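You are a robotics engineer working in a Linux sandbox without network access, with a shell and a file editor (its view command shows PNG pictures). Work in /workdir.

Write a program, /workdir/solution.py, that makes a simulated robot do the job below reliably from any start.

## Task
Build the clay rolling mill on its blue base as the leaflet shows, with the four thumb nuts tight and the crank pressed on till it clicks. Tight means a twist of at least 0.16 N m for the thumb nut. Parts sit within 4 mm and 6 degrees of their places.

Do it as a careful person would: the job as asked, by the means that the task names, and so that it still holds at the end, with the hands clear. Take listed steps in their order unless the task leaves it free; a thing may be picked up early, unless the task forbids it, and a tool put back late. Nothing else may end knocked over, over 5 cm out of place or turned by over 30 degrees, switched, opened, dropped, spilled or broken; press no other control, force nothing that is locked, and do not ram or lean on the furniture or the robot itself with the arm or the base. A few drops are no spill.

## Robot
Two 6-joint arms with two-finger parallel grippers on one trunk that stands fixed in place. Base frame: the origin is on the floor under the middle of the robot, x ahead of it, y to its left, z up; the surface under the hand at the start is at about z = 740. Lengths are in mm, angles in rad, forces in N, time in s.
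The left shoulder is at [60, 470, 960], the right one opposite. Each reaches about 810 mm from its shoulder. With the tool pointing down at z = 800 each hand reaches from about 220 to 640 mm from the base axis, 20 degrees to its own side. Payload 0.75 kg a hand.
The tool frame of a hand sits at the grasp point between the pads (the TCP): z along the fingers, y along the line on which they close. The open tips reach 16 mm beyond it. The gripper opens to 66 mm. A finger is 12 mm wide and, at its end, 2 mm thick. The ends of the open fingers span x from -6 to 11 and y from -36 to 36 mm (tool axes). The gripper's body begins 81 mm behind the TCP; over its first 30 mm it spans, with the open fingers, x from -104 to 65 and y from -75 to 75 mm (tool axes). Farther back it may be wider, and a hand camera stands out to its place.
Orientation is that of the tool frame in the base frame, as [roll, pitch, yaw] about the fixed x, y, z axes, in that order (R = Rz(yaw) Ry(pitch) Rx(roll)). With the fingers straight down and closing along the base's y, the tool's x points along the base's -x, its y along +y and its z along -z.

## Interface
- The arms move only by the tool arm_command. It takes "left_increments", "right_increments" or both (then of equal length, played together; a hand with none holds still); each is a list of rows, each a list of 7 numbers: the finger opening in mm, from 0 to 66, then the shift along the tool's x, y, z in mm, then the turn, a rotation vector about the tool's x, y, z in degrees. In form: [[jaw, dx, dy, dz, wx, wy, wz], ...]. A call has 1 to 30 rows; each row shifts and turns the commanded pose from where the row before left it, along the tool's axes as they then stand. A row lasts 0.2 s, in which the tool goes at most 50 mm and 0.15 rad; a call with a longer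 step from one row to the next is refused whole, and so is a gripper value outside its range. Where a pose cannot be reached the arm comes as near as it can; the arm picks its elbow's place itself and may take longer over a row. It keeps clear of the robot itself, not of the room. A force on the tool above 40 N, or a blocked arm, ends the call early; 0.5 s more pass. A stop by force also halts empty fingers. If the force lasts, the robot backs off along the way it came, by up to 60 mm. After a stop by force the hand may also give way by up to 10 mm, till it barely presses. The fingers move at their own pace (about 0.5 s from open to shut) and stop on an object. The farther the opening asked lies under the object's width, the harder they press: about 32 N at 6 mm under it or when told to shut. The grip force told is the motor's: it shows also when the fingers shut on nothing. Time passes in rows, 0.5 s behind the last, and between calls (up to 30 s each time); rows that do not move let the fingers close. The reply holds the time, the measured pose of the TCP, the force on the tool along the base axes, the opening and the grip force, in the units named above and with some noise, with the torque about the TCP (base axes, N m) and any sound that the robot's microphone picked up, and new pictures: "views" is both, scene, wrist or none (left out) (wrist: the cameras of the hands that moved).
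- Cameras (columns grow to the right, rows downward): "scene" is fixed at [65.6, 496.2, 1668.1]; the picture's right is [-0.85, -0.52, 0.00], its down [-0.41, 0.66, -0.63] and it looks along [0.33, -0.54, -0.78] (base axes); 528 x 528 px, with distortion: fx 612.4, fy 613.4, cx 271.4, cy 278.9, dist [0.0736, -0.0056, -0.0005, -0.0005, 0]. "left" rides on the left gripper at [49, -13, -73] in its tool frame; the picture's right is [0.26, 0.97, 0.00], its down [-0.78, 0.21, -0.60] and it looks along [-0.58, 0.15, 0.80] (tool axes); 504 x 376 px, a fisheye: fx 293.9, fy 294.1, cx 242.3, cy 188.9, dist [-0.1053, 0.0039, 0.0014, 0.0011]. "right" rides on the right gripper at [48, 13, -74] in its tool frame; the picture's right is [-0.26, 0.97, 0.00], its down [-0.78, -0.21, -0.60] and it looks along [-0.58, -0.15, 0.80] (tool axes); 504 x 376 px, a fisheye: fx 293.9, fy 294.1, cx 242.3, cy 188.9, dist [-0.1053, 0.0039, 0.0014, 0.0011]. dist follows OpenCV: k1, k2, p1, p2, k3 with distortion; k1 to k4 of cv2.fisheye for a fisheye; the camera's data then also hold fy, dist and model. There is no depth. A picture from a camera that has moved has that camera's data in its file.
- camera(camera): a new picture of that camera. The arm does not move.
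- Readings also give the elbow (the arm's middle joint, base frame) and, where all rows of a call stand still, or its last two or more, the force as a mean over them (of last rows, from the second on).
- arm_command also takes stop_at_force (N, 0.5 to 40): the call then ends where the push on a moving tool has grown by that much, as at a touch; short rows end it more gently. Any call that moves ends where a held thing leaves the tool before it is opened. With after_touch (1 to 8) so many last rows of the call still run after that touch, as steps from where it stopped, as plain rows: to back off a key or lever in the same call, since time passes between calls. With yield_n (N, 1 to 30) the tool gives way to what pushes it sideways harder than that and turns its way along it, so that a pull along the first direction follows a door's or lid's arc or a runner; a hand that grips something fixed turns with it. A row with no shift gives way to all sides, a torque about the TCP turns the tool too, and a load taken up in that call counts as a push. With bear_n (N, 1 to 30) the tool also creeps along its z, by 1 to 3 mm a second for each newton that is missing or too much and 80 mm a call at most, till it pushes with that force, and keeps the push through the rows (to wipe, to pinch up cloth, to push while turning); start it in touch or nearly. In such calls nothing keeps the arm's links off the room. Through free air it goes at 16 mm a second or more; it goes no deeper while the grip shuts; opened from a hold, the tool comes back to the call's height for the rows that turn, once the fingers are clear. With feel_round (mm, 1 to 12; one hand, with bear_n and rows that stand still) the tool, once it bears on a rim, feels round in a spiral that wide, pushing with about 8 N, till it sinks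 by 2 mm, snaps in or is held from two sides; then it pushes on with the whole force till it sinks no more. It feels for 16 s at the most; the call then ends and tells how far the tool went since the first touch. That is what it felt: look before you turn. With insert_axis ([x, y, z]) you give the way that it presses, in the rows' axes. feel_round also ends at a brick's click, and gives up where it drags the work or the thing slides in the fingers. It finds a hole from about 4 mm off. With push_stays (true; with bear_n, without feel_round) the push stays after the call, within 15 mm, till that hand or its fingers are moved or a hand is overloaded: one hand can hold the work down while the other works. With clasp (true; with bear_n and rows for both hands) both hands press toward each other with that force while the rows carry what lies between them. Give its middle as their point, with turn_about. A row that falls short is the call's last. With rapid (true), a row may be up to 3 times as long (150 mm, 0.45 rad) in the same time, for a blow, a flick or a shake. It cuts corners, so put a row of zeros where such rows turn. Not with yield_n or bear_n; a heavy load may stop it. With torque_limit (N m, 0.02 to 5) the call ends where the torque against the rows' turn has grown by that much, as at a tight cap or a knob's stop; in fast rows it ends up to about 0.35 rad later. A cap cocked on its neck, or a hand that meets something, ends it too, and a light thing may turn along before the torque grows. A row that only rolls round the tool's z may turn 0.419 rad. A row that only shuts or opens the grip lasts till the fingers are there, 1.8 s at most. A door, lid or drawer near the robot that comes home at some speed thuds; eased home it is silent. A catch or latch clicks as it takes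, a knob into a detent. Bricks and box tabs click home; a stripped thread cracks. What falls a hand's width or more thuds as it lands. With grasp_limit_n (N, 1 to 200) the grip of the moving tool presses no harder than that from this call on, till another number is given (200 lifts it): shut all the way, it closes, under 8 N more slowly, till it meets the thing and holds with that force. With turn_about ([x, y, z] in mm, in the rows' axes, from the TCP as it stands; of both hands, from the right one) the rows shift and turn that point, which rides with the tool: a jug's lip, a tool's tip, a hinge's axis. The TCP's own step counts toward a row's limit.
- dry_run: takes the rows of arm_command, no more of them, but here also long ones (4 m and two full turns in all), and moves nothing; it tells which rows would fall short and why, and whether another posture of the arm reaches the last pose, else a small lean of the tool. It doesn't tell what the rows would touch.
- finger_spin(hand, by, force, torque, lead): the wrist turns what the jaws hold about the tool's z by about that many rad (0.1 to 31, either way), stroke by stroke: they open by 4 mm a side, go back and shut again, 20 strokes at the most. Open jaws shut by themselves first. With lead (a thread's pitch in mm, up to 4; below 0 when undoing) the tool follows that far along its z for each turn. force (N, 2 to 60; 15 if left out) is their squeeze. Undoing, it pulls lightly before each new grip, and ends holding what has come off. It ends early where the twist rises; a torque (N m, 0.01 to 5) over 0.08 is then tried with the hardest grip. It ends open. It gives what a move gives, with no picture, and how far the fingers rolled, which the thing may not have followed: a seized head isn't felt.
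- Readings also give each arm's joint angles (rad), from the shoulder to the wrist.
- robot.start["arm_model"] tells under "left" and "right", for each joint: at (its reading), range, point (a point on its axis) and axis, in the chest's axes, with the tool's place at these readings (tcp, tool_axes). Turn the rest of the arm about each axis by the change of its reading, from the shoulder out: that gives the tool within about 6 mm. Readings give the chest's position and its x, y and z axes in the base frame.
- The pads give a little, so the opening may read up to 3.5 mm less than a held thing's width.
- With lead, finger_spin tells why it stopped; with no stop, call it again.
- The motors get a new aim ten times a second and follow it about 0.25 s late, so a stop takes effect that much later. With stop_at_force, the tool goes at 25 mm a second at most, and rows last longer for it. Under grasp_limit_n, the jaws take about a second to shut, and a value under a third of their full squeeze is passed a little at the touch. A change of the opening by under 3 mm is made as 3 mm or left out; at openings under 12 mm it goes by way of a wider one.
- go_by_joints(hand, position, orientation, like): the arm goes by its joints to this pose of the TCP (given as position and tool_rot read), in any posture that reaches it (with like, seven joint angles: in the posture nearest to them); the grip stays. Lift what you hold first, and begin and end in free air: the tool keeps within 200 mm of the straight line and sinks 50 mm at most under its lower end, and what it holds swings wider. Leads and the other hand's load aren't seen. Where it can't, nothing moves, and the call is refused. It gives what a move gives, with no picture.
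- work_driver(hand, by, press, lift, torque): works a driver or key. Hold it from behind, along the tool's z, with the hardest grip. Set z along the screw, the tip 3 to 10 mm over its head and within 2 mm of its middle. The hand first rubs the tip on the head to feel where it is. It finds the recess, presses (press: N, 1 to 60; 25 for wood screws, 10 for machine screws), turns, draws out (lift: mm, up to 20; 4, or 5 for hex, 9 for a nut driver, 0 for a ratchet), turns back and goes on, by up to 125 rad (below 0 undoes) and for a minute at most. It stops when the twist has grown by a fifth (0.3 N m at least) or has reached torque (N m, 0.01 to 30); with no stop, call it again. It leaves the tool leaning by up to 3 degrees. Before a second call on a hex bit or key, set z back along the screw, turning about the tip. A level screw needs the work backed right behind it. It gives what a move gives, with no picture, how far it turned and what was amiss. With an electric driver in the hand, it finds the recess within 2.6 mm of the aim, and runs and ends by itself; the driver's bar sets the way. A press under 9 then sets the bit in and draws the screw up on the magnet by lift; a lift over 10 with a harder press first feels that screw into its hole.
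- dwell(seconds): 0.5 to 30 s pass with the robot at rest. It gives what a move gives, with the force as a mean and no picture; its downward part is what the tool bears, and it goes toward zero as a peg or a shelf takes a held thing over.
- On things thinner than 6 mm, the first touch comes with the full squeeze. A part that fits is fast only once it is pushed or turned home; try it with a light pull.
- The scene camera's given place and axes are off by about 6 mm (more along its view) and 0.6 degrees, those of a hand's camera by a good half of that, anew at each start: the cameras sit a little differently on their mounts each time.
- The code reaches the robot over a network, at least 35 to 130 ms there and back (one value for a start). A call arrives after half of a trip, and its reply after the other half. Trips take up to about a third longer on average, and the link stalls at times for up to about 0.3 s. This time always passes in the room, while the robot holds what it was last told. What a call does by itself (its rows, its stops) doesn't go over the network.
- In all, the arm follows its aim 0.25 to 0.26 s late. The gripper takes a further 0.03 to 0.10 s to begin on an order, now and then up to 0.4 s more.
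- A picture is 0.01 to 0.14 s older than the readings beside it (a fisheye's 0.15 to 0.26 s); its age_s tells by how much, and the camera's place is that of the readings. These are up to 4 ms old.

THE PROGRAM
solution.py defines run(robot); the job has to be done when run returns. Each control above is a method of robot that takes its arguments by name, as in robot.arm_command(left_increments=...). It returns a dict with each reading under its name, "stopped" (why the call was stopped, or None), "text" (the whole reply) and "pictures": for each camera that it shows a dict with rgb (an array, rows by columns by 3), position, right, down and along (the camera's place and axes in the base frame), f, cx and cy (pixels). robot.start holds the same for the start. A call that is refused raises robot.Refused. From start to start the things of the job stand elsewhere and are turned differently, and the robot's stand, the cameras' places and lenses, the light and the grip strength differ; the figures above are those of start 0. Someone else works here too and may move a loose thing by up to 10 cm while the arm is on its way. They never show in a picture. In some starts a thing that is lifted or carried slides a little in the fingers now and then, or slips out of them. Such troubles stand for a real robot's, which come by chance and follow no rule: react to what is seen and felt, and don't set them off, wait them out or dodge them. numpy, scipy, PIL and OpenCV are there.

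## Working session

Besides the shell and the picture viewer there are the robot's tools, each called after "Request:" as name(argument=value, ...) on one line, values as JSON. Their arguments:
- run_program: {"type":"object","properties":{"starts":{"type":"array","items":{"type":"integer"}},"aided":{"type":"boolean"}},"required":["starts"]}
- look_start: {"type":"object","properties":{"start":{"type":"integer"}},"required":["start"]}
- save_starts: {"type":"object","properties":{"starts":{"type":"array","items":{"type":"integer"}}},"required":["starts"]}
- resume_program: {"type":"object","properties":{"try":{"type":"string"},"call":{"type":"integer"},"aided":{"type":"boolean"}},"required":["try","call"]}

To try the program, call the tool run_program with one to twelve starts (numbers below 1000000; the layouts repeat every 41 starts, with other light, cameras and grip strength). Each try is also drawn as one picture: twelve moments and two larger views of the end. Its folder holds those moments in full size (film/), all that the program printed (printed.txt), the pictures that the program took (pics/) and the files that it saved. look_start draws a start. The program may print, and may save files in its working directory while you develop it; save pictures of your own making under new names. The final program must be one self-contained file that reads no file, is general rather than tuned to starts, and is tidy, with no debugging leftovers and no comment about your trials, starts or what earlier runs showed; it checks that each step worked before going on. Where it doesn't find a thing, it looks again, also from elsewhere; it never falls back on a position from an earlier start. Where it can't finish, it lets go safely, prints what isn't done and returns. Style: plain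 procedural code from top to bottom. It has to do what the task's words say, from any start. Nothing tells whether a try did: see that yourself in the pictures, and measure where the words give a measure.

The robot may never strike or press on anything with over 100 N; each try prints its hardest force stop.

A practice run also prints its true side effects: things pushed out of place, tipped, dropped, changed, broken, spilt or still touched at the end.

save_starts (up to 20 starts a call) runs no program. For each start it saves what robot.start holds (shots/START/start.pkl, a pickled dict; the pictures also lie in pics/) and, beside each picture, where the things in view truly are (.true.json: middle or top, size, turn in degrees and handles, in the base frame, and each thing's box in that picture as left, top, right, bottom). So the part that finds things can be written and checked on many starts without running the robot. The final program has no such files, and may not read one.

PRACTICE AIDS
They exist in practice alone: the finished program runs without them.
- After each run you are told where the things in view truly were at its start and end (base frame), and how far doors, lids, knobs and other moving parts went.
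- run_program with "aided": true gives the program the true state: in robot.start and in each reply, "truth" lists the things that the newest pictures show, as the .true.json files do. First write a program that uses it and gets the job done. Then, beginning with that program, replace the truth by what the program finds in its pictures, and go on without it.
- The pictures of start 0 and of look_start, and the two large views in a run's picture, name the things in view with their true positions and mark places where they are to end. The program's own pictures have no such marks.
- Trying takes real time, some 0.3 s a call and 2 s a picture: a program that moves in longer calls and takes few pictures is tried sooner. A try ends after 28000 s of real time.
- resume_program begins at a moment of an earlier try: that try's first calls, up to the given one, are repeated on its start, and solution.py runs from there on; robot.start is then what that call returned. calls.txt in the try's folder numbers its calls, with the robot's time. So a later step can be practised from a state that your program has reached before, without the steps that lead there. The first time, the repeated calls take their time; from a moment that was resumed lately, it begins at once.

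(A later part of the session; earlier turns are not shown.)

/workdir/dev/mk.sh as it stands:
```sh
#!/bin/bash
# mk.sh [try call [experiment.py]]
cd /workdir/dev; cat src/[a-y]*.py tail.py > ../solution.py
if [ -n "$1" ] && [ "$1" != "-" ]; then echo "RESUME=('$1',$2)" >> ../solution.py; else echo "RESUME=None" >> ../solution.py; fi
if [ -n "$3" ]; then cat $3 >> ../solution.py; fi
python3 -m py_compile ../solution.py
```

```bash
cd /workdir; cat dev/src/h_hands.py
```

```text
# ---------------------------------------------------------------- looking, taking and setting down

# Where the left hand looks from at first: place, bearing and lean. The right hand does the same, mirrored.
SURVEY = [((300, 70, 965), -15, 0), ((390, 120, 965), -50, 5), ((400, 210, 960), 0, -10), ((270, 220, 945), 10, -10),
          ((260, 420, 945), 0, -10), ((420, 420, 950), 0, -10), ((520, 320, 960), -25, -10), ((450, 150, 965), -100, 10),
          ((330, 120, 930), 40, 10)]
PARKED = ((230, 400, 1000), 0, 0)


def sided(arm, p, yaw, lean):
    return pointing(np.multiply(p, (1, arm.side, 1)), arm.side * yaw, lean)


def swing(job, arm, T):
    """Moves by the joints to a pose high over the table."""
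    follow(job, arm, np.linspace(arm.joints, joints_of(arm, T), 8)[1:])


def look(job, arm):
    """Takes a picture with a hand's camera and learns from it. A base that has been missed is sought all around."""
    rest(job, arm, views="wrist")
    view = study(job, arm, job.reply["pictures"][arm.name])
    if job.base.missed > 1:
        guesses = [shift((x, y, 0)) @ upright(job.base) @ spin(Z * a * DEG)
                   for x, y, a in product(range(-105, 106, 35), range(-105, 106, 35), (0, -16, 16)) if np.hypot(x, y) < 125]
        refit(job, view, arm, job.base, guesses, (12, 12, 0), (0, 0, 6))
    map_table(job, arm, view)
    return view


def park(job, arm):
    if apart(arm.read, sided(arm, *PARKED))[0] > 60:
        follow(job, arm, path_to(job, arm, sided(arm, *PARKED)))


def travel(job, arm, T, alone=True):
    """Brings the tool to T over the top of everything, with the other hand out of the way."""
    for other in job.arms:
        if alone and other is not arm:
            park(job, other)
    for _ in range(3):
        if follow(job, arm, path_to(job, arm, T), 35 if arm.held is None else 25):
            return
    raise Trouble(f"the {arm.name} arm is held up")


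def survey(job):
    """Looks over the whole table with both hands' cameras. Each further survey does so from a little higher up."""
    replies, higher = [], shift(Z * 0.4 * min(job.looks, 100))
    swing(job, job.arms[1], sided(job.arms[1], *PARKED))
    for arm in job.arms:
        for pose in SURVEY:
            swing(job, arm, higher @ sided(arm, *pose))
            rest(job, arm, views="wrist")
            replies.append((arm, job.reply))
        arm.mount = find_mount(arm, [reply["pictures"][arm.name] for _, reply in replies[-len(SURVEY):]])
        swing(job, arm, sided(arm, *PARKED))
    study_all(job, replies)
    note_reply(job, job.reply)
    if not of_kind(job, BASE):
        raise Trouble("the base is not in sight")
    job.base = of_kind(job, BASE)[0]
    if abs(heading(job.base.pose)) > np.pi / 2:
        put_on_table(job, job.base, job.base.pose @ spin(Z * np.pi), 2, 1)
    rollers = of_kind(job, IDLER)[:1] + of_kind(job, DRIVER)[:1]
    if len(rollers) == 2:
        middle = np.mean([spot(t) for t in rollers], 0)
        add_thing(job, REST, frame(upright(rollers[0])[:3, :3], [*middle[:2], TABLE]), 0, 0)
    find_bounds(job)
    return True


def just_seen(job, thing):
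    return known(job, thing) and thing.seen_at == job.looks


def views_of(job, p, heights=(945,)):
    """Poses from which a hand's camera shows a place and what lies around it, the lowest and easiest first."""
    views, cloud = [], obstacles(job)
    for arm, yaw in product(job.arms, range(-180, 180, 60)):
        for z in heights:
            T = within_reach(arm, pointing((*(p[:2] - 25 * turn(Z * yaw * DEG)[:2, 0]), z), yaw, -5))
            T = T if reach(arm, T) < FULL_REACH - 20 else shift(-20 * unit((p - arm.shoulder) * [1, 1, 0])) @ T
            cost = strain(arm, T) + norm(T[:2, 3] - p[:2]) / 15 + abs(yaw) / 60
            if cost < 20 and T[0, 3] > 200 and clearance(job, T, 66, cloud) > 20:
                views.append((cost + z / 20, arm, T))
                break
    return [view[1:] for view in sorted(views, key=lambda v: v[0])]


def look_from(job, arm, T):
    arm.jaw = 66.0
    travel(job, arm, T)
    return look(job, arm)


def examine(job, kind, p):
    """Looks from three sides, close by, at a place where a thing has turned up, may have fallen or gave trouble."""
    lowest = TABLE + min(2 * kind.radius, 110) + 30
    shots = []
    for arm, T in views_of(job, p, np.arange(lowest, 980, 25))[:3]:
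        view = look_from(job, arm, T)
        shots.append((arm, job.reply, view))
    if len(shots) > 1:
        find_fallen(job, kind, p, shots)


def look_for(job, kind, found, widely):
    """Looks around where a thing of this kind was last, then widely over the table, till found() holds."""
    views = views_of(job, job.last_place[kind.name])[:3] if kind.name in job.last_place and not found() else []
    views += [(arm, shift(Z * up) @ sided(arm, p, yaw + aside, lean))
              for up, aside in ((0, 0), (-35, 40)) for arm in job.arms for p, yaw, lean in SURVEY if widely]
    examined, patches = [], []
    while True:
        for p in [middle_of(t) for t in of_kind(job, kind) if t.doubtful] + ([] if found() else patches):
            if len(examined) < 6 and all(norm(p - q) > 35 for q in examined):
                examined.append(p)
                examine(job, kind, p)
        for thing in of_kind(job, kind):
            thing.doubtful = False
        if found() or not views:
            return found()
        view = look_from(job, *views.pop(0))
        patches = [] if kind is BASE else stray_places(job, view, kind)


def search(job, kind, found):
    if not look_for(job, kind, found, widely=True):
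        raise Lost(f"no {kind.name} is in sight")


def find_base(job):
    job.last_place[BASE.name] = spot(job.base)
    search(job, BASE, lambda: job.base.missed < 2)


def need_mill(job):
    """Makes sure that the last picture showed the base, or a part on it, where it is expected, unless they were hidden."""
    mill = [t for t in job.things if job.base is t or job.base is t.carrier]
    if max(t.shown for t in mill) > 0.25 and not any(just_seen(job, t) for t in mill):
        job.base.missed += 2
        raise Trouble("the base is not where it was")


def on_mill(job, thing):
    return (np.abs(apply(inverse(place_of(job.base)), spot(thing))[:2]) < BASE.solids[0].b[:2]).all()


def take(job, thing, way):
    """Takes a thing from where it lies."""
    arm, planned, name = way.arm, place_of(thing), thing.kind.name
    arm.jaw, thing.doubtful = way.jaw, not on_mill(job, thing)
    for back in (65, 25):
        T = backed(place_of(thing) @ way.tool, back)
        if back > 25:
            travel(job, arm, T)
        else:
            glide(job, arm, T)
        look(job, arm)
        if not just_seen(job, thing) or max(apart(planned, place_of(thing)) / np.array([8, 60])) > 1:
            raise Trouble(f"the {name} is not where it was")
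    T = place_of(thing) @ way.tool
    settle(job, arm, backed(T, 25), 1.2, tries=4)
    glide(job, arm, shift(Z) @ T, 8)
    if settle(job, arm, T, 1.0, slack=(0.5, 0.5, 0.6), tries=6) > 4.5:
        glide(job, arm, backed(T, 65))
        raise Trouble(f"the fingers do not get round the {name}")
    off = to_step(inverse(true_pose(arm)) @ T) * [1, 0, 1, 0, 1, 0]
    grip(job, arm, 0)
    if not near_width(arm, way.hold.width):
        grip(job, arm, way.jaw)
        glide(job, arm, backed(T, 65))
        raise Trouble(f"the fingers missed the {name}")
    thing.lay, thing.doubtful = thing.lay if on_mill(job, thing) else place_of(thing), False
    thing.carrier, thing.pose, arm.held, arm.width = arm, from_step(off) @ way.held, thing, way.hold.width
    loosen_in_hand(job, arm, 1.5, 2, afresh=True)
    glide(job, arm, within_reach(arm, shift(Z * 22) @ T), 8)
    check_hand(job, arm)


def loosen_in_hand(job, arm, mm, degrees, afresh=False):
    """A held thing is centred by the pads, but may slide along them and swivel between them."""
    loosen(job, arm.held, (mm, 0.25 * afresh, mm), (0.6 * afresh, degrees, 0.8 * afresh), afresh, true_pose(arm))


def check_hand(job, arm):
    """Takes a look, and finds anew how the thing sits in the fingers."""
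    loosen_in_hand(job, arm, 0.4, 0.7)
    view = look(job, arm)
    slips = [shift((x, 0, z)) @ spin(Y * a * DEG, 12 * Z) for x, z, a in product((0, -6, 6), (0, -6, 6), (0, -12, 12))]
    refit(job, view, arm, arm.held, [S @ arm.held.pose for S in slips], (2.5, 0.2, 2.5), (0.5, 5, 0.5), true_pose(arm))


def let_go(job, arm, opening, back=45):
    """Opens the fingers without a jerk and draws them back."""
    thing, T = arm.held, true_pose(arm)
    grip(job, arm, opening)
    arm.held = None
    put_on_table(job, thing, T @ thing.pose, 2, 2)
    glide(job, arm, backed(true_pose(arm), back), 10)


def feed(job, arm, T, pace=6.0, extra=0.0, out=Z):
    """Feeds the tool against the direction `out` to T, or `extra` farther if it can. Tells how far it falls short."""
    glide(job, arm, shift(-out * extra) @ T, pace, free=False)
    for _ in range(2):
        short = out @ (true_pose(arm) - T)[:3, 3]
        if short > 1:
            nudge(job, arm, correction(arm, shift(out * max(0, short - 5)) @ T, np.zeros(3), (0.5, 0.5, 0.5))[0])
    return out @ (true_pose(arm) - T)[:3, 3]


def set_down(job, arm, goal):
    """Stands the held thing on the table. Any place but the one it came from has to be still free."""
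    thing, anew = arm.held, goal is not arm.held.lay
    goals = [(T, extra + abs(a) / 4) for a in (0, 12, -12)
             for T, extra in alike_goals(thing.kind, spin(Z * a * DEG, goal[:3, 3]) @ goal)]
    way = way_to_put(job, arm, goals, inverse(thing.pose), arm.width + 6, obstacles(job), grace=2.5)
    goal = way.goal if way.cost < np.inf else goal
    travel(job, arm, within_reach(arm, shift(Z * 20) @ goal @ inverse(thing.pose)))
    check_hand(job, arm)
    if anew and distance(thing.kind.solids, apply(inverse(goal), obstacles(job))).min() < 2:
        raise Trouble(f"there is no room for the {thing.kind.name}")
    T = goal @ inverse(thing.pose)
    settle(job, arm, shift(Z * 12) @ T, 2, tries=3)
    if feed(job, arm, T, extra=1.5) > 6 and anew:
        raise Trouble(f"the {thing.kind.name} does not come down on the table")
    let_go(job, arm, arm.width + 10)
    put_on_table(job, thing, frame(goal[:3, :3], [*spot(thing)[:2], goal[2, 3]]), 2, 3)
    look(job, arm)


def move_part(job, way):
    way.thing.moves += 1
    take(job, way.thing, way.take)
    set_down(job, way.take.arm, way.goal)


def empty_hands(job):
    """Puts back whatever a hand still holds."""
    for arm in job.arms:
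        if arm.held is not None:
            set_down(job, arm, arm.held.lay)
```

```bash
cd /workdir; cat dev/src/i_task.py
```

```text
# ---------------------------------------------------------------- the job

def both_to(job, poses, pace=6.0):
    """Moves both tools at once, in step, on straight lines."""
    count = int(max(apart(arm.aim, T)[0] for arm, T in zip(job.arms, poses)) / pace) + 1
    moves = []
    for arm, T in zip(job.arms, poses):
        path = [joints_for(arm, between(arm.aim, T, (k + 1) / count)) for k in range(count)]
        moves.append((arm, aims_along(arm, path)))
        arm.aim = T
    return play(job, moves)


def draw_base(job, route):
    """Takes the base by its two near studs and slides it along the route."""
    holds = [stud_hold(job, arm, route) for arm in job.arms]
    if any(hold is None for hold in holds):
        raise Trouble("the hands cannot get at the base's studs")
    for arm, hold in zip(job.arms, holds):
        arm.jaw = 26.0
        travel(job, arm, backed(place_of(job.base) @ hold, 75), alone=arm is job.arms[0])
        look(job, arm)
        need_mill(job)
        if apart(route[0], place_of(job.base))[0] > 15:
            return
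        glide(job, arm, backed(place_of(job.base) @ hold, 40))
        settle(job, arm, backed(place_of(job.base) @ hold, 40), 1.5)
        glide(job, arm, place_of(job.base) @ hold, 8)
        settle(job, arm, place_of(job.base) @ hold, 1.0)
    for arm in job.arms:
        grip(job, arm, 0)
        arm.aim = true_pose(arm)
    if all(near_width(arm, 8) for arm in job.arms):
        aimed = here = upright(job.base)
        holds = [inverse(here) @ true_pose(arm) for arm in job.arms]
        for goal in route[1:]:
            for _ in range(9):
                miss = goal[:3, 3] - here[:3, 3]
                if norm(miss) < 4 and abs(heading(here)) < 1.5 * DEG or apart(aimed, here)[0] > 45:
                    break
                aimed = shift(miss * min(1, 45 / norm(miss))) @ aimed @ spin(-0.6 * Z * heading(here))
                ended = both_to(job, [aimed @ hold for hold in holds])
                left, right = (true_pose(arm)[:3, 3] for arm in job.arms)
                across = [holds[0][:3, 3] - holds[1][:3, 3], left - right]
                R = turn(Z * np.diff([np.arctan2(v[1], v[0]) for v in across])[0])
                middle = (left + right - R @ (holds[0][:3, 3] + holds[1][:3, 3])) / 2
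                here = frame(R, [*middle[:2], TABLE])
                if not ended:
                    aimed = here
                    for arm in job.arms:
                        arm.aim = true_pose(arm)
        both_to(job, [true_pose(arm) for arm in job.arms])
        put_on_table(job, job.base, here, 5, 3)
    for arm in job.arms:
        grip(job, arm, 26)
    for arm in job.arms:
        glide(job, arm, backed(true_pose(arm), 75))
        look(job, arm)
    for arm in job.arms:
        park(job, arm)


def persist(job, tries, step, *arguments):
    """Repeats a step till it tells that it is done. After a mishap it starts anew from what is seen."""
    trouble = Trouble("it takes too many steps")
    for _ in range(tries):
        try:
            empty_hands(job)
            if step(job, *arguments):
                return
        except Lost:
            raise
        except Trouble as mishap:
            trouble = mishap
    raise trouble


def bring_base_near(job):
    """One step toward having the base where both hands can work on it upright."""
    find_base(job)
    if job.route is None or apart(job.route[0], place_of(job.base))[0] > 15:
        job.route = route_for_base(job)
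    if awkwardness(job, upright(job.base)) < awkwardness(job, job.route[-1]) + 1.5:
        return True
    for kind in KINDS[1:]:
        search(job, kind, lambda: all_there(job, kind))
    way = next_clearing(job, job.route)
    if way is None:
        draw_base(job, job.route)
    else:
        move_part(job, way)
    return False


# ---------------------------------------------------------------- fitting the parts

ROLL_END, PITCH, TIGHT = 2.8, 1.25, 0.3


def tool_for(job, arm, seat, distance_out):
    """Where the tool stands when the part that it holds is that far from its seat."""
    return place_of(job.base) @ shift(seat.out * distance_out) @ seat.goal @ inverse(arm.held.pose)


def way_left(job, seat, thing):
    return seat.out @ (inverse(place_of(job.base)) @ place_of(thing) - seat.goal)[:3, 3]


def aim_at_seat(job, arm, seat):
    """Chooses how the held part is to sit, from how it lies in the fingers now."""
    way = way_to_fit(job, arm, seat, place_of(job.base), inverse(arm.held.pose), arm.width, obstacles(job), 2.5)
    if way.cost == np.inf:
        raise Trouble(f"the {seat.kind.name} cannot be fitted as it is held")
    seat.goal, seat.drop = inverse(place_of(job.base)) @ way.goal, way.drop


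def start_part(job, arm, seat):
    """Brings the held part onto its studs or its shaft, or into its grooves. Tells how far it has still to go."""
    depth = 9 if seat.kind in (NUT, CRANK) else max(seat.drop, seat.entry - 14)
    u, v = across(seat.out)
    for aside in (0 * u, 0 * u, u, -u, v, -v):
        glide(job, arm, tool_for(job, arm, seat, seat.entry + 5), 8)
        settle(job, arm, tool_for(job, arm, seat, seat.entry + 5), 1.0, arm.held.pose[:3, 3], tries=5)
        check_hand(job, arm)
        aside = shift(1.5 * aside)
        settle(job, arm, aside @ tool_for(job, arm, seat, seat.entry + 4), 0.4, arm.held.pose[:3, 3])
        if feed(job, arm, aside @ tool_for(job, arm, seat, depth), 3, out=place_of(job.base)[:3, :3] @ seat.out) < 3.5:
            return depth
    glide(job, arm, tool_for(job, arm, seat, seat.entry + 22), 8)
    raise Trouble(f"the {seat.kind.name} does not go in")


def tuck_board(job, arm, seat):
    """Dips one corner of the board's foot into the pocket, slides it into the pocket's corner and stands the board up."""
    def tipped(corner, share, inset, depth):
        low = seat.pose[:3, 3] + corner * (9.5, 29.5, 0)
        tilt = spin(share * np.array([-2.5 * corner[1], 5 * corner[0], 0]) * DEG, low)
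        aside = shift((1.1 - inset) * corner + (seat.entry - depth) * Z)
        return place_of(job.base) @ aside @ tilt @ seat.goal @ inverse(arm.held.pose)

    corners = sorted((np.array([s, t, 0]) for s in PAIR for t in PAIR), key=lambda c: strain(arm, tipped(c, 1, 3, -5), 2.5))
    for corner in corners[0], corners[0], corners[1]:
        glide(job, arm, tipped(corner, 1, 3, -6), 8)
        settle(job, arm, tipped(corner, 1, 3, -6), 1.0, arm.held.pose[:3, 3], tries=5)
        check_hand(job, arm)
        settle(job, arm, tipped(corner, 1, 3, -3), 0.5, arm.held.pose[:3, 3])
        for stage in (1, 3, 3), (1, -2, 4.5), (0.6, -0.5, 7.5), (0, 1.1, 8.5):
            feed(job, arm, tipped(corner, *stage), 2)
        check_hand(job, arm)
        if way_left(job, seat, arm.held) < 3:
            return 0
    glide(job, arm, tool_for(job, arm, seat, seat.entry + 22), 8)
    raise Trouble(f"the {seat.kind.name} does not go in")


def hand_over(job, arm, seat, pose):
    """From now on the base carries the seat's part."""
    arm.held, seat.part = None, seat.part or arm.held
    seat.part.carrier, seat.part.pose = job.base, pose
    loosen(job, seat.part, (0.7, 0.7, 1.5), 0.7, afresh=True)


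def lower_part(job, arm, seat, depth):
    """Lowers a block, a roller or a board and lets it go. A block is kept outward, where it passes the roller's end."""
    outward = place_of(job.base)[:3, 1] * np.sign(seat.pose[1, 3])
    for aside in (1.2, 3, 4.5):
        short = 0
        while depth > seat.drop and short < 3.5:
            depth = max(seat.drop, depth - 30)
            short = feed(job, arm, shift(aside * outward) @ tool_for(job, arm, seat, depth), 8)
        if short < 3.5 or aside == 4.5:
            break
        depth += short + 8
        glide(job, arm, shift((aside + 1.5) * outward) @ tool_for(job, arm, seat, depth), 4, free=False)
    grip(job, arm, arm.width + 6)
    hand_over(job, arm, seat, seat.goal)
    glide(job, arm, backed(true_pose(arm), 25), 10)


def draw_tight(job, arm):
    """Turns a nut on in small steps. Tells whether the twist has come to TIGHT."""
    twists = [0]
    while len(twists) < 12 and arm.joints[5] < ROLL_END + 0.1:
        roll(job, arm, joints_of(arm, arm.command)[5] + 3 * DEG)
        twists.append(job.reply[arm.name + "_torque"][2])
        if min(twists[-2:]) > TIGHT - 0.05 and max(twists[-2:]) > TIGHT:
            return True
    return False


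def nut_height(seat):
    return seat.part.pose[2, 3] - seat.pose[2, 3]


def grip_nut(job, arm, seat):
    """Shuts the fingers, turned as they are, on the nut on its stud. Tells whether they hold it."""
    T = frame(true_pose(arm)[:3, :3], apply(place_of(job.base) @ seat.pose, Z * (nut_height(seat) + 20.5)))
    if apart(T, true_pose(arm))[0] > 6:
        glide(job, arm, T, 6)
    settle(job, arm, T, 1.2, slack=(0.5, 0.5, 0.8), tries=3)
    grip(job, arm, 0)
    return near_width(arm, 25)


def tighten(job, arm, seat, height):
    """Runs the nut that the fingers hold on its stud down the thread, stroke by stroke, and draws it tight."""
    for _ in range(16):
        before = arm.joints[5]
        met = not roll(job, arm, ROLL_END, 0.4 if height > 3.5 else 0.2, torque_limit=0.12)
        seat.tight = met and draw_tight(job, arm)
        height -= PITCH * (arm.joints[5] - before) / (2 * np.pi)
        grip(job, arm, 37)
        arm.command = pose_of(arm, np.r_[joints_of(arm, arm.command)[:5], arm.joints[5]])
        hand_over(job, arm, seat, shift(Z * max(height, 0)) @ seat.pose)
        if seat.tight:
            return
        roll(job, arm, -ROLL_END)
        look(job, arm)
        height = nut_height(seat)
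        if not grip_nut(job, arm, seat):
            break
    grip(job, arm, 37)


def press_crank(job, arm, seat):
    """Presses the crank along its shaft, straight and ever harder, till it clicks, and lets it go."""
    hub, inward, job.clicked = arm.held.pose[:3, 3], -place_of(job.base)[:3, :3] @ seat.out, False
    for _ in range(8):
        left = way_left(job, seat, arm.held)
        if left > 2 and not job.clicked:
            nudge(job, arm, correction(arm, tool_for(job, arm, seat, left - 2.5), hub, (0.5,) * 3)[0])
    for force in range(6, 32, 2):
        if not job.clicked:
            push(job, arm, tool_for(job, arm, seat, way_left(job, seat, arm.held)), hub, force * inward)
    play(job, [(arm, [arm.joints])])
    if not job.clicked:
        glide(job, arm, tool_for(job, arm, seat, seat.entry + 15), 5)
        raise Trouble("the crank does not click")
    grip(job, arm, 14)
    hand_over(job, arm, seat, seat.goal)
    glide(job, arm, shift(-3 * Y) @ backed(true_pose(arm), 25), 8)


def sits(job, arm, seat):
    """Takes a look, and tells whether the part is in its seat rather than hung up above it or gone."""
    if seat.kind is CRANK:
        guesses = [seat.pose @ spin(Y * a * DEG) for a in range(0, 360, 12)]
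    else:
        guesses = [shift(Z * up) @ seat.goal @ spin(7 * DEG * tilt)
                   for up in (0, 4, 8, 14, *range(20, int(seat.entry) + 5, 8)) for tilt in (0 * X, X, -X, Y, -Y)]
    refit(job, look(job, arm), arm, seat.part, guesses, 1.5, 3)
    off, axis = inverse(seat.goal) @ seat.part.pose, 1 if seat.kind in (IDLER, DRIVER, CRANK) else 2
    return just_seen(job, seat.part) and norm(off[:3, 3]) < 4.5 and off[axis, axis] > np.cos(6 * DEG)


def check_seat(job, arm, seat):
    """Draws the hand back and looks at a fitted part from up to three places. One that does not sit is loose again."""
    glide(job, arm, shift(Z * 30) @ true_pose(arm))
    thing, views = seat.part, views_of(job, spot(seat.part))[:2]
    while not sits(job, arm, seat):
        if not views:
            if not just_seen(job, thing):
                seat.part = None
                forget(job, thing)
            elif seat.kind is not NUT:
                seat.part, thing.pose, thing.carrier = None, place_of(thing), None
                loosen(job, thing, 2, 2, afresh=True)
            raise Trouble(f"the {seat.kind.name} does not sit in its place")
        arm, T = views.pop(0)
        arm.jaw = 66.0
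        travel(job, arm, T)
        hand_over(job, arm, seat, seat.goal)
    seat.done = seat.kind is not NUT or seat.tight


def fit_part(job, arm, seat):
    """Brings the held part to its seat, leaves it there and makes sure that it sits."""
    aim_at_seat(job, arm, seat)
    travel(job, arm, tool_for(job, arm, seat, seat.entry + 22))
    check_hand(job, arm)
    need_mill(job)
    aim_at_seat(job, arm, seat)
    depth = tuck_board(job, arm, seat) if seat.kind is BOARD else start_part(job, arm, seat)
    if seat.kind is NUT:
        tighten(job, arm, seat, 7.0)
    elif seat.kind is CRANK:
        press_crank(job, arm, seat)
    else:
        lower_part(job, arm, seat, depth)
    check_seat(job, arm, seat)


def return_to_seat(job, seat):
    """Goes back to a nut that is not tight, or sees whether a part that fell over its seat has dropped into it."""
    site, cloud = place_of(job.base), obstacles(job, seat.part)
    _, arm, hold = fitting_holds(job, seat, site, cloud)[0]
    T = way_to_fit(job, arm, seat, site, hold.tool, hold.width, cloud).goal @ hold.tool
    arm.jaw, seat.goal = 42.0 if seat.kind is NUT else 66.0, seat.pose
    seat.part = seat.part or add_thing(job, seat.kind, seat.pose, 1, 1)
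    hand_over(job, arm, seat, seat.pose)
    travel(job, arm, backed(T, 50))
    if seat.kind is NUT:
        sits(job, arm, seat)
        roll(job, arm, -ROLL_END)
        if just_seen(job, seat.part) and grip_nut(job, arm, seat):
            tighten(job, arm, seat, nut_height(seat))
        grip(job, arm, 37)
    check_seat(job, arm, seat)


def fill_seat(job, seat):
    """One step toward having a part in this seat."""
    fallen, job.fallen = job.fallen, None
    over_seat = fallen is seat.kind and norm((job.last_place[fallen.name] - apply(place_of(job.base), seat.pose[:3, 3]))[:2]) < 15
    if seat.part is not None or over_seat and seat.kind is not CRANK:
        return_to_seat(job, seat)
        return seat.done
    if fallen is not None:
        look_for(job, fallen, lambda: all_there(job, fallen), widely=False)
    if seat is job.seats[0] and not bring_base_near(job):
        return False
    find_base(job)
    search(job, seat.kind, lambda: loose(job, seat.kind))
    thing = max(loose(job, seat.kind), key=lambda t: on_mill(job, t))
    site, cloud = place_of(job.base), obstacles(job, thing)
    fitting = fitting_holds(job, seat, site, cloud)
    way = direct_way(job, seat.kind, place_of(thing), [] if stance_of(thing).then else fitting, cloud)
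    if way.cost < np.inf:
        take(job, thing, way)
        fit_part(job, way.arm, seat)
        return seat.done
    way = next_move(job, thing, fitting, mill_cloud(job, site, seat), GRID[:0])
    if way.cost == np.inf:
        thing.doubtful = not on_mill(job, thing)
        raise Trouble(f"no hand gets hold of the {seat.kind.name}")
    move_part(job, way)
    return False


def begin(robot):
    arms = [make_arm(robot.start, name) for name in ("left", "right")]
    return Record(robot=robot, arms=arms, seats=make_seats(), things=[], base=None, route=None, count=0, looks=0,
                  edge=195, leaflet=(700, 0), last_place={}, fallen=None, clicked=False,
                  watched=np.zeros(len(GRID)), bare=np.zeros(len(GRID)))


def clear_hands(job):
    for arm in job.arms:
        park(job, arm)
    return True


def run(robot):
    job = begin(robot)
    try:
        persist(job, 3, survey)
        for seat in job.seats:
            if not seat.done:
                persist(job, 40 if seat is job.seats[0] else 14, fill_seat, seat)
    except Trouble as trouble:
        print(f"Stopped, as {trouble}. Not fitted:", ", ".join(seat.kind.name for seat in job.seats if not seat.done))
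    try:
        persist(job, 3, clear_hands)
    except Trouble as trouble:
        print(f"The hands are not clear, as {trouble}.")
```

```bash
cd /workdir; dev/mk.sh - 0 x9.py; tail -n 3 solution.py; cat dev/p.sh; ls runs | tail -5
```

```text
            persist(job,6,step)
        except Trouble as t: say('GAVE UP',t)
    clear_hands(job)
p () 
{ 
    awk -v a=$2 -v b=$3 '{n=substr($0,2,4)+0} n>=a && n<=b' runs/$1/out.txt | grep -v CHECKP | cut -c1-${4:-150}
}
036_start22
036_start23
037_start0
038_start13
038_start5
```

Request:
run_program(starts=[6,14], aided=true)

```text
start 6: the program ran to its end; ended at 1304 s after 682 calls; force stops 2, the hardest at 49 N; side effects: none; picture: runs/039_start6/film.png
truly, at the start (base frame, mm): bearing block middle [347.0, 190.0, 755.0], turned 60.0 degrees; bearing block middle [372.0, -405.0, 755.0], turned 50.0 degrees; spacer block middle [374.0, 293.0, 758.0], turned -154.0 degrees; spacer block middle [499.0, -184.0, 758.0], turned 98.0 degrees; cap block middle [401.0, 405.0, 755.0], turned 76.0 degrees; cap block middle [352.0, -98.0, 755.0], turned -27.0 degrees; idle roller middle [464.0, 267.0, 762.0], turned -179.0 degrees; drive roller middle [534.0, 257.0, 762.0], turned 180.0 degrees; feed board middle [565.0, -97.0, 775.0], turned 165.0 degrees; feed board middle [594.0, -252.0, 775.0], turned -12.0 degrees; thumb nut middle [622.0, 67.0, 749.0], turned -4.0 degrees; thumb nut middle [298.0, 10.0, 749.0], turned -1.0 degrees; thumb nut middle [305.0, -208.0, 749.0], turned -32.0 degrees; thumb nut middle [632.0, 140.0, 749.0], turned -88.0 degrees; hand crank middle [534.0, -344.0, 751.0], turned 21.0 degrees; rolling mill base middle [470.0, 50.0, 803.0], turned -90.0 degrees
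truly, at the end (base frame, mm): bearing block middle [341.0, 172.0, 755.0], turned 60.0 degrees; bearing block middle [416.0, -236.0, 755.0], turned -119.0 degrees; spacer block middle [390.0, 280.0, 758.0], turned 180.0 degrees; spacer block middle [499.0, -184.0, 758.0], turned 98.0 degrees; cap block middle [428.0, 459.0, 755.0], turned 30.0 degrees; cap block middle [377.0, -335.0, 755.0], turned -180.0 degrees; idle roller middle [464.0, 267.0, 762.0], turned -179.0 degrees; drive roller middle [534.0, 257.0, 762.0], turned 180.0 degrees; feed board middle [483.0, -125.0, 775.0], turned 166.0 degrees; feed board middle [565.0, 458.0, 775.0], turned -31.0 degrees; thumb nut middle [422.0, -120.0, 749.0], turned -18.0 degrees; thumb nut middle [305.0, -208.0, 749.0], turned -32.0 degrees; thumb nut middle [319.0, 344.0, 752.0], turned 121.0 degrees; hand crank middle [534.0, -344.0, 751.0], turned 21.0 degrees; square window wall middle [345.0, -552.0, 778.0], turned 0.0 degrees; door wall middle [345.0, -594.0, 778.0], turned 0.0 degrees

start 14: the program ran to its end; ended at 1388 s after 668 calls; force stops 0; side effects: sr nut1 on the floor; picture: runs/039_start14/film.png
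truly, at the start (base frame, mm): bearing block middle [307.0, 294.0, 755.0], turned 164.0 degrees; bearing block middle [306.0, -123.0, 755.0], turned 172.0 degrees; spacer block middle [335.0, 192.0, 758.0], turned -125.0 degrees; spacer block middle [361.0, -272.0, 758.0], turned -96.0 degrees; cap block middle [407.0, 298.0, 755.0], turned 175.0 degrees; cap block middle [590.0, -178.0, 755.0], turned -157.0 degrees; idle roller middle [513.0, 217.0, 762.0], turned 152.0 degrees; drive roller middle [570.0, 174.0, 762.0], turned 150.0 degrees; feed board middle [609.0, -407.0, 775.0], turned 171.0 degrees; feed board middle [486.0, -277.0, 775.0], turned -115.0 degrees; thumb nut middle [389.0, 94.0, 749.0], turned -143.0 degrees; thumb nut middle [350.0, -16.0, 749.0], turned 29.0 degrees; thumb nut middle [526.0, -174.0, 749.0], turned 49.0 degrees; thumb nut middle [343.0, -196.0, 749.0], turned 17.0 degrees; hand crank middle [478.0, -431.0, 751.0], turned 16.0 degrees; rolling mill base middle [470.0, -50.0, 803.0], turned -90.0 degrees
truly, at the end (base frame, mm): bearing block middle [521.0, 373.0, 755.0], turned 120.0 degrees; bearing block middle [357.0, -360.0, 755.0], turned 120.0 degrees; spacer block middle [354.0, 381.0, 758.0], turned -130.0 degrees; spacer block middle [359.0, -279.0, 758.0], turned -98.0 degrees; cap block middle [336.0, 255.0, 755.0], turned -61.0 degrees; cap block middle [620.0, -95.0, 755.0], turned -163.0 degrees; idle roller middle [513.0, 217.0, 762.0], turned 152.0 degrees; drive roller middle [570.0, 174.0, 762.0], turned 150.0 degrees; feed board middle [508.0, -1.0, 781.0], turned 142.0 degrees; feed board middle [408.0, -206.0, 760.0], turned -172.0 degrees; thumb nut middle [376.0, 156.0, 749.0], turned -113.0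 degrees; thumb nut middle [482.0, -148.0, 749.0], turned 102.0 degrees; thumb nut middle [343.0, -196.0, 749.0], turned 17.0 degrees; hand crank middle [478.0, -431.0, 751.0], turned 16.0 degrees; painted chiminea middle [450.0, 481.0, 753.0], turned -90.0 degrees; square window wall middle [345.0, -652.0, 778.0], turned 0.0 degrees
truly, parts that move: brown mailer right inner wall turns from 90 (shut) to 0 (open) degrees: 0 at the start, 0 to 0 on the way, 0 at the end
```

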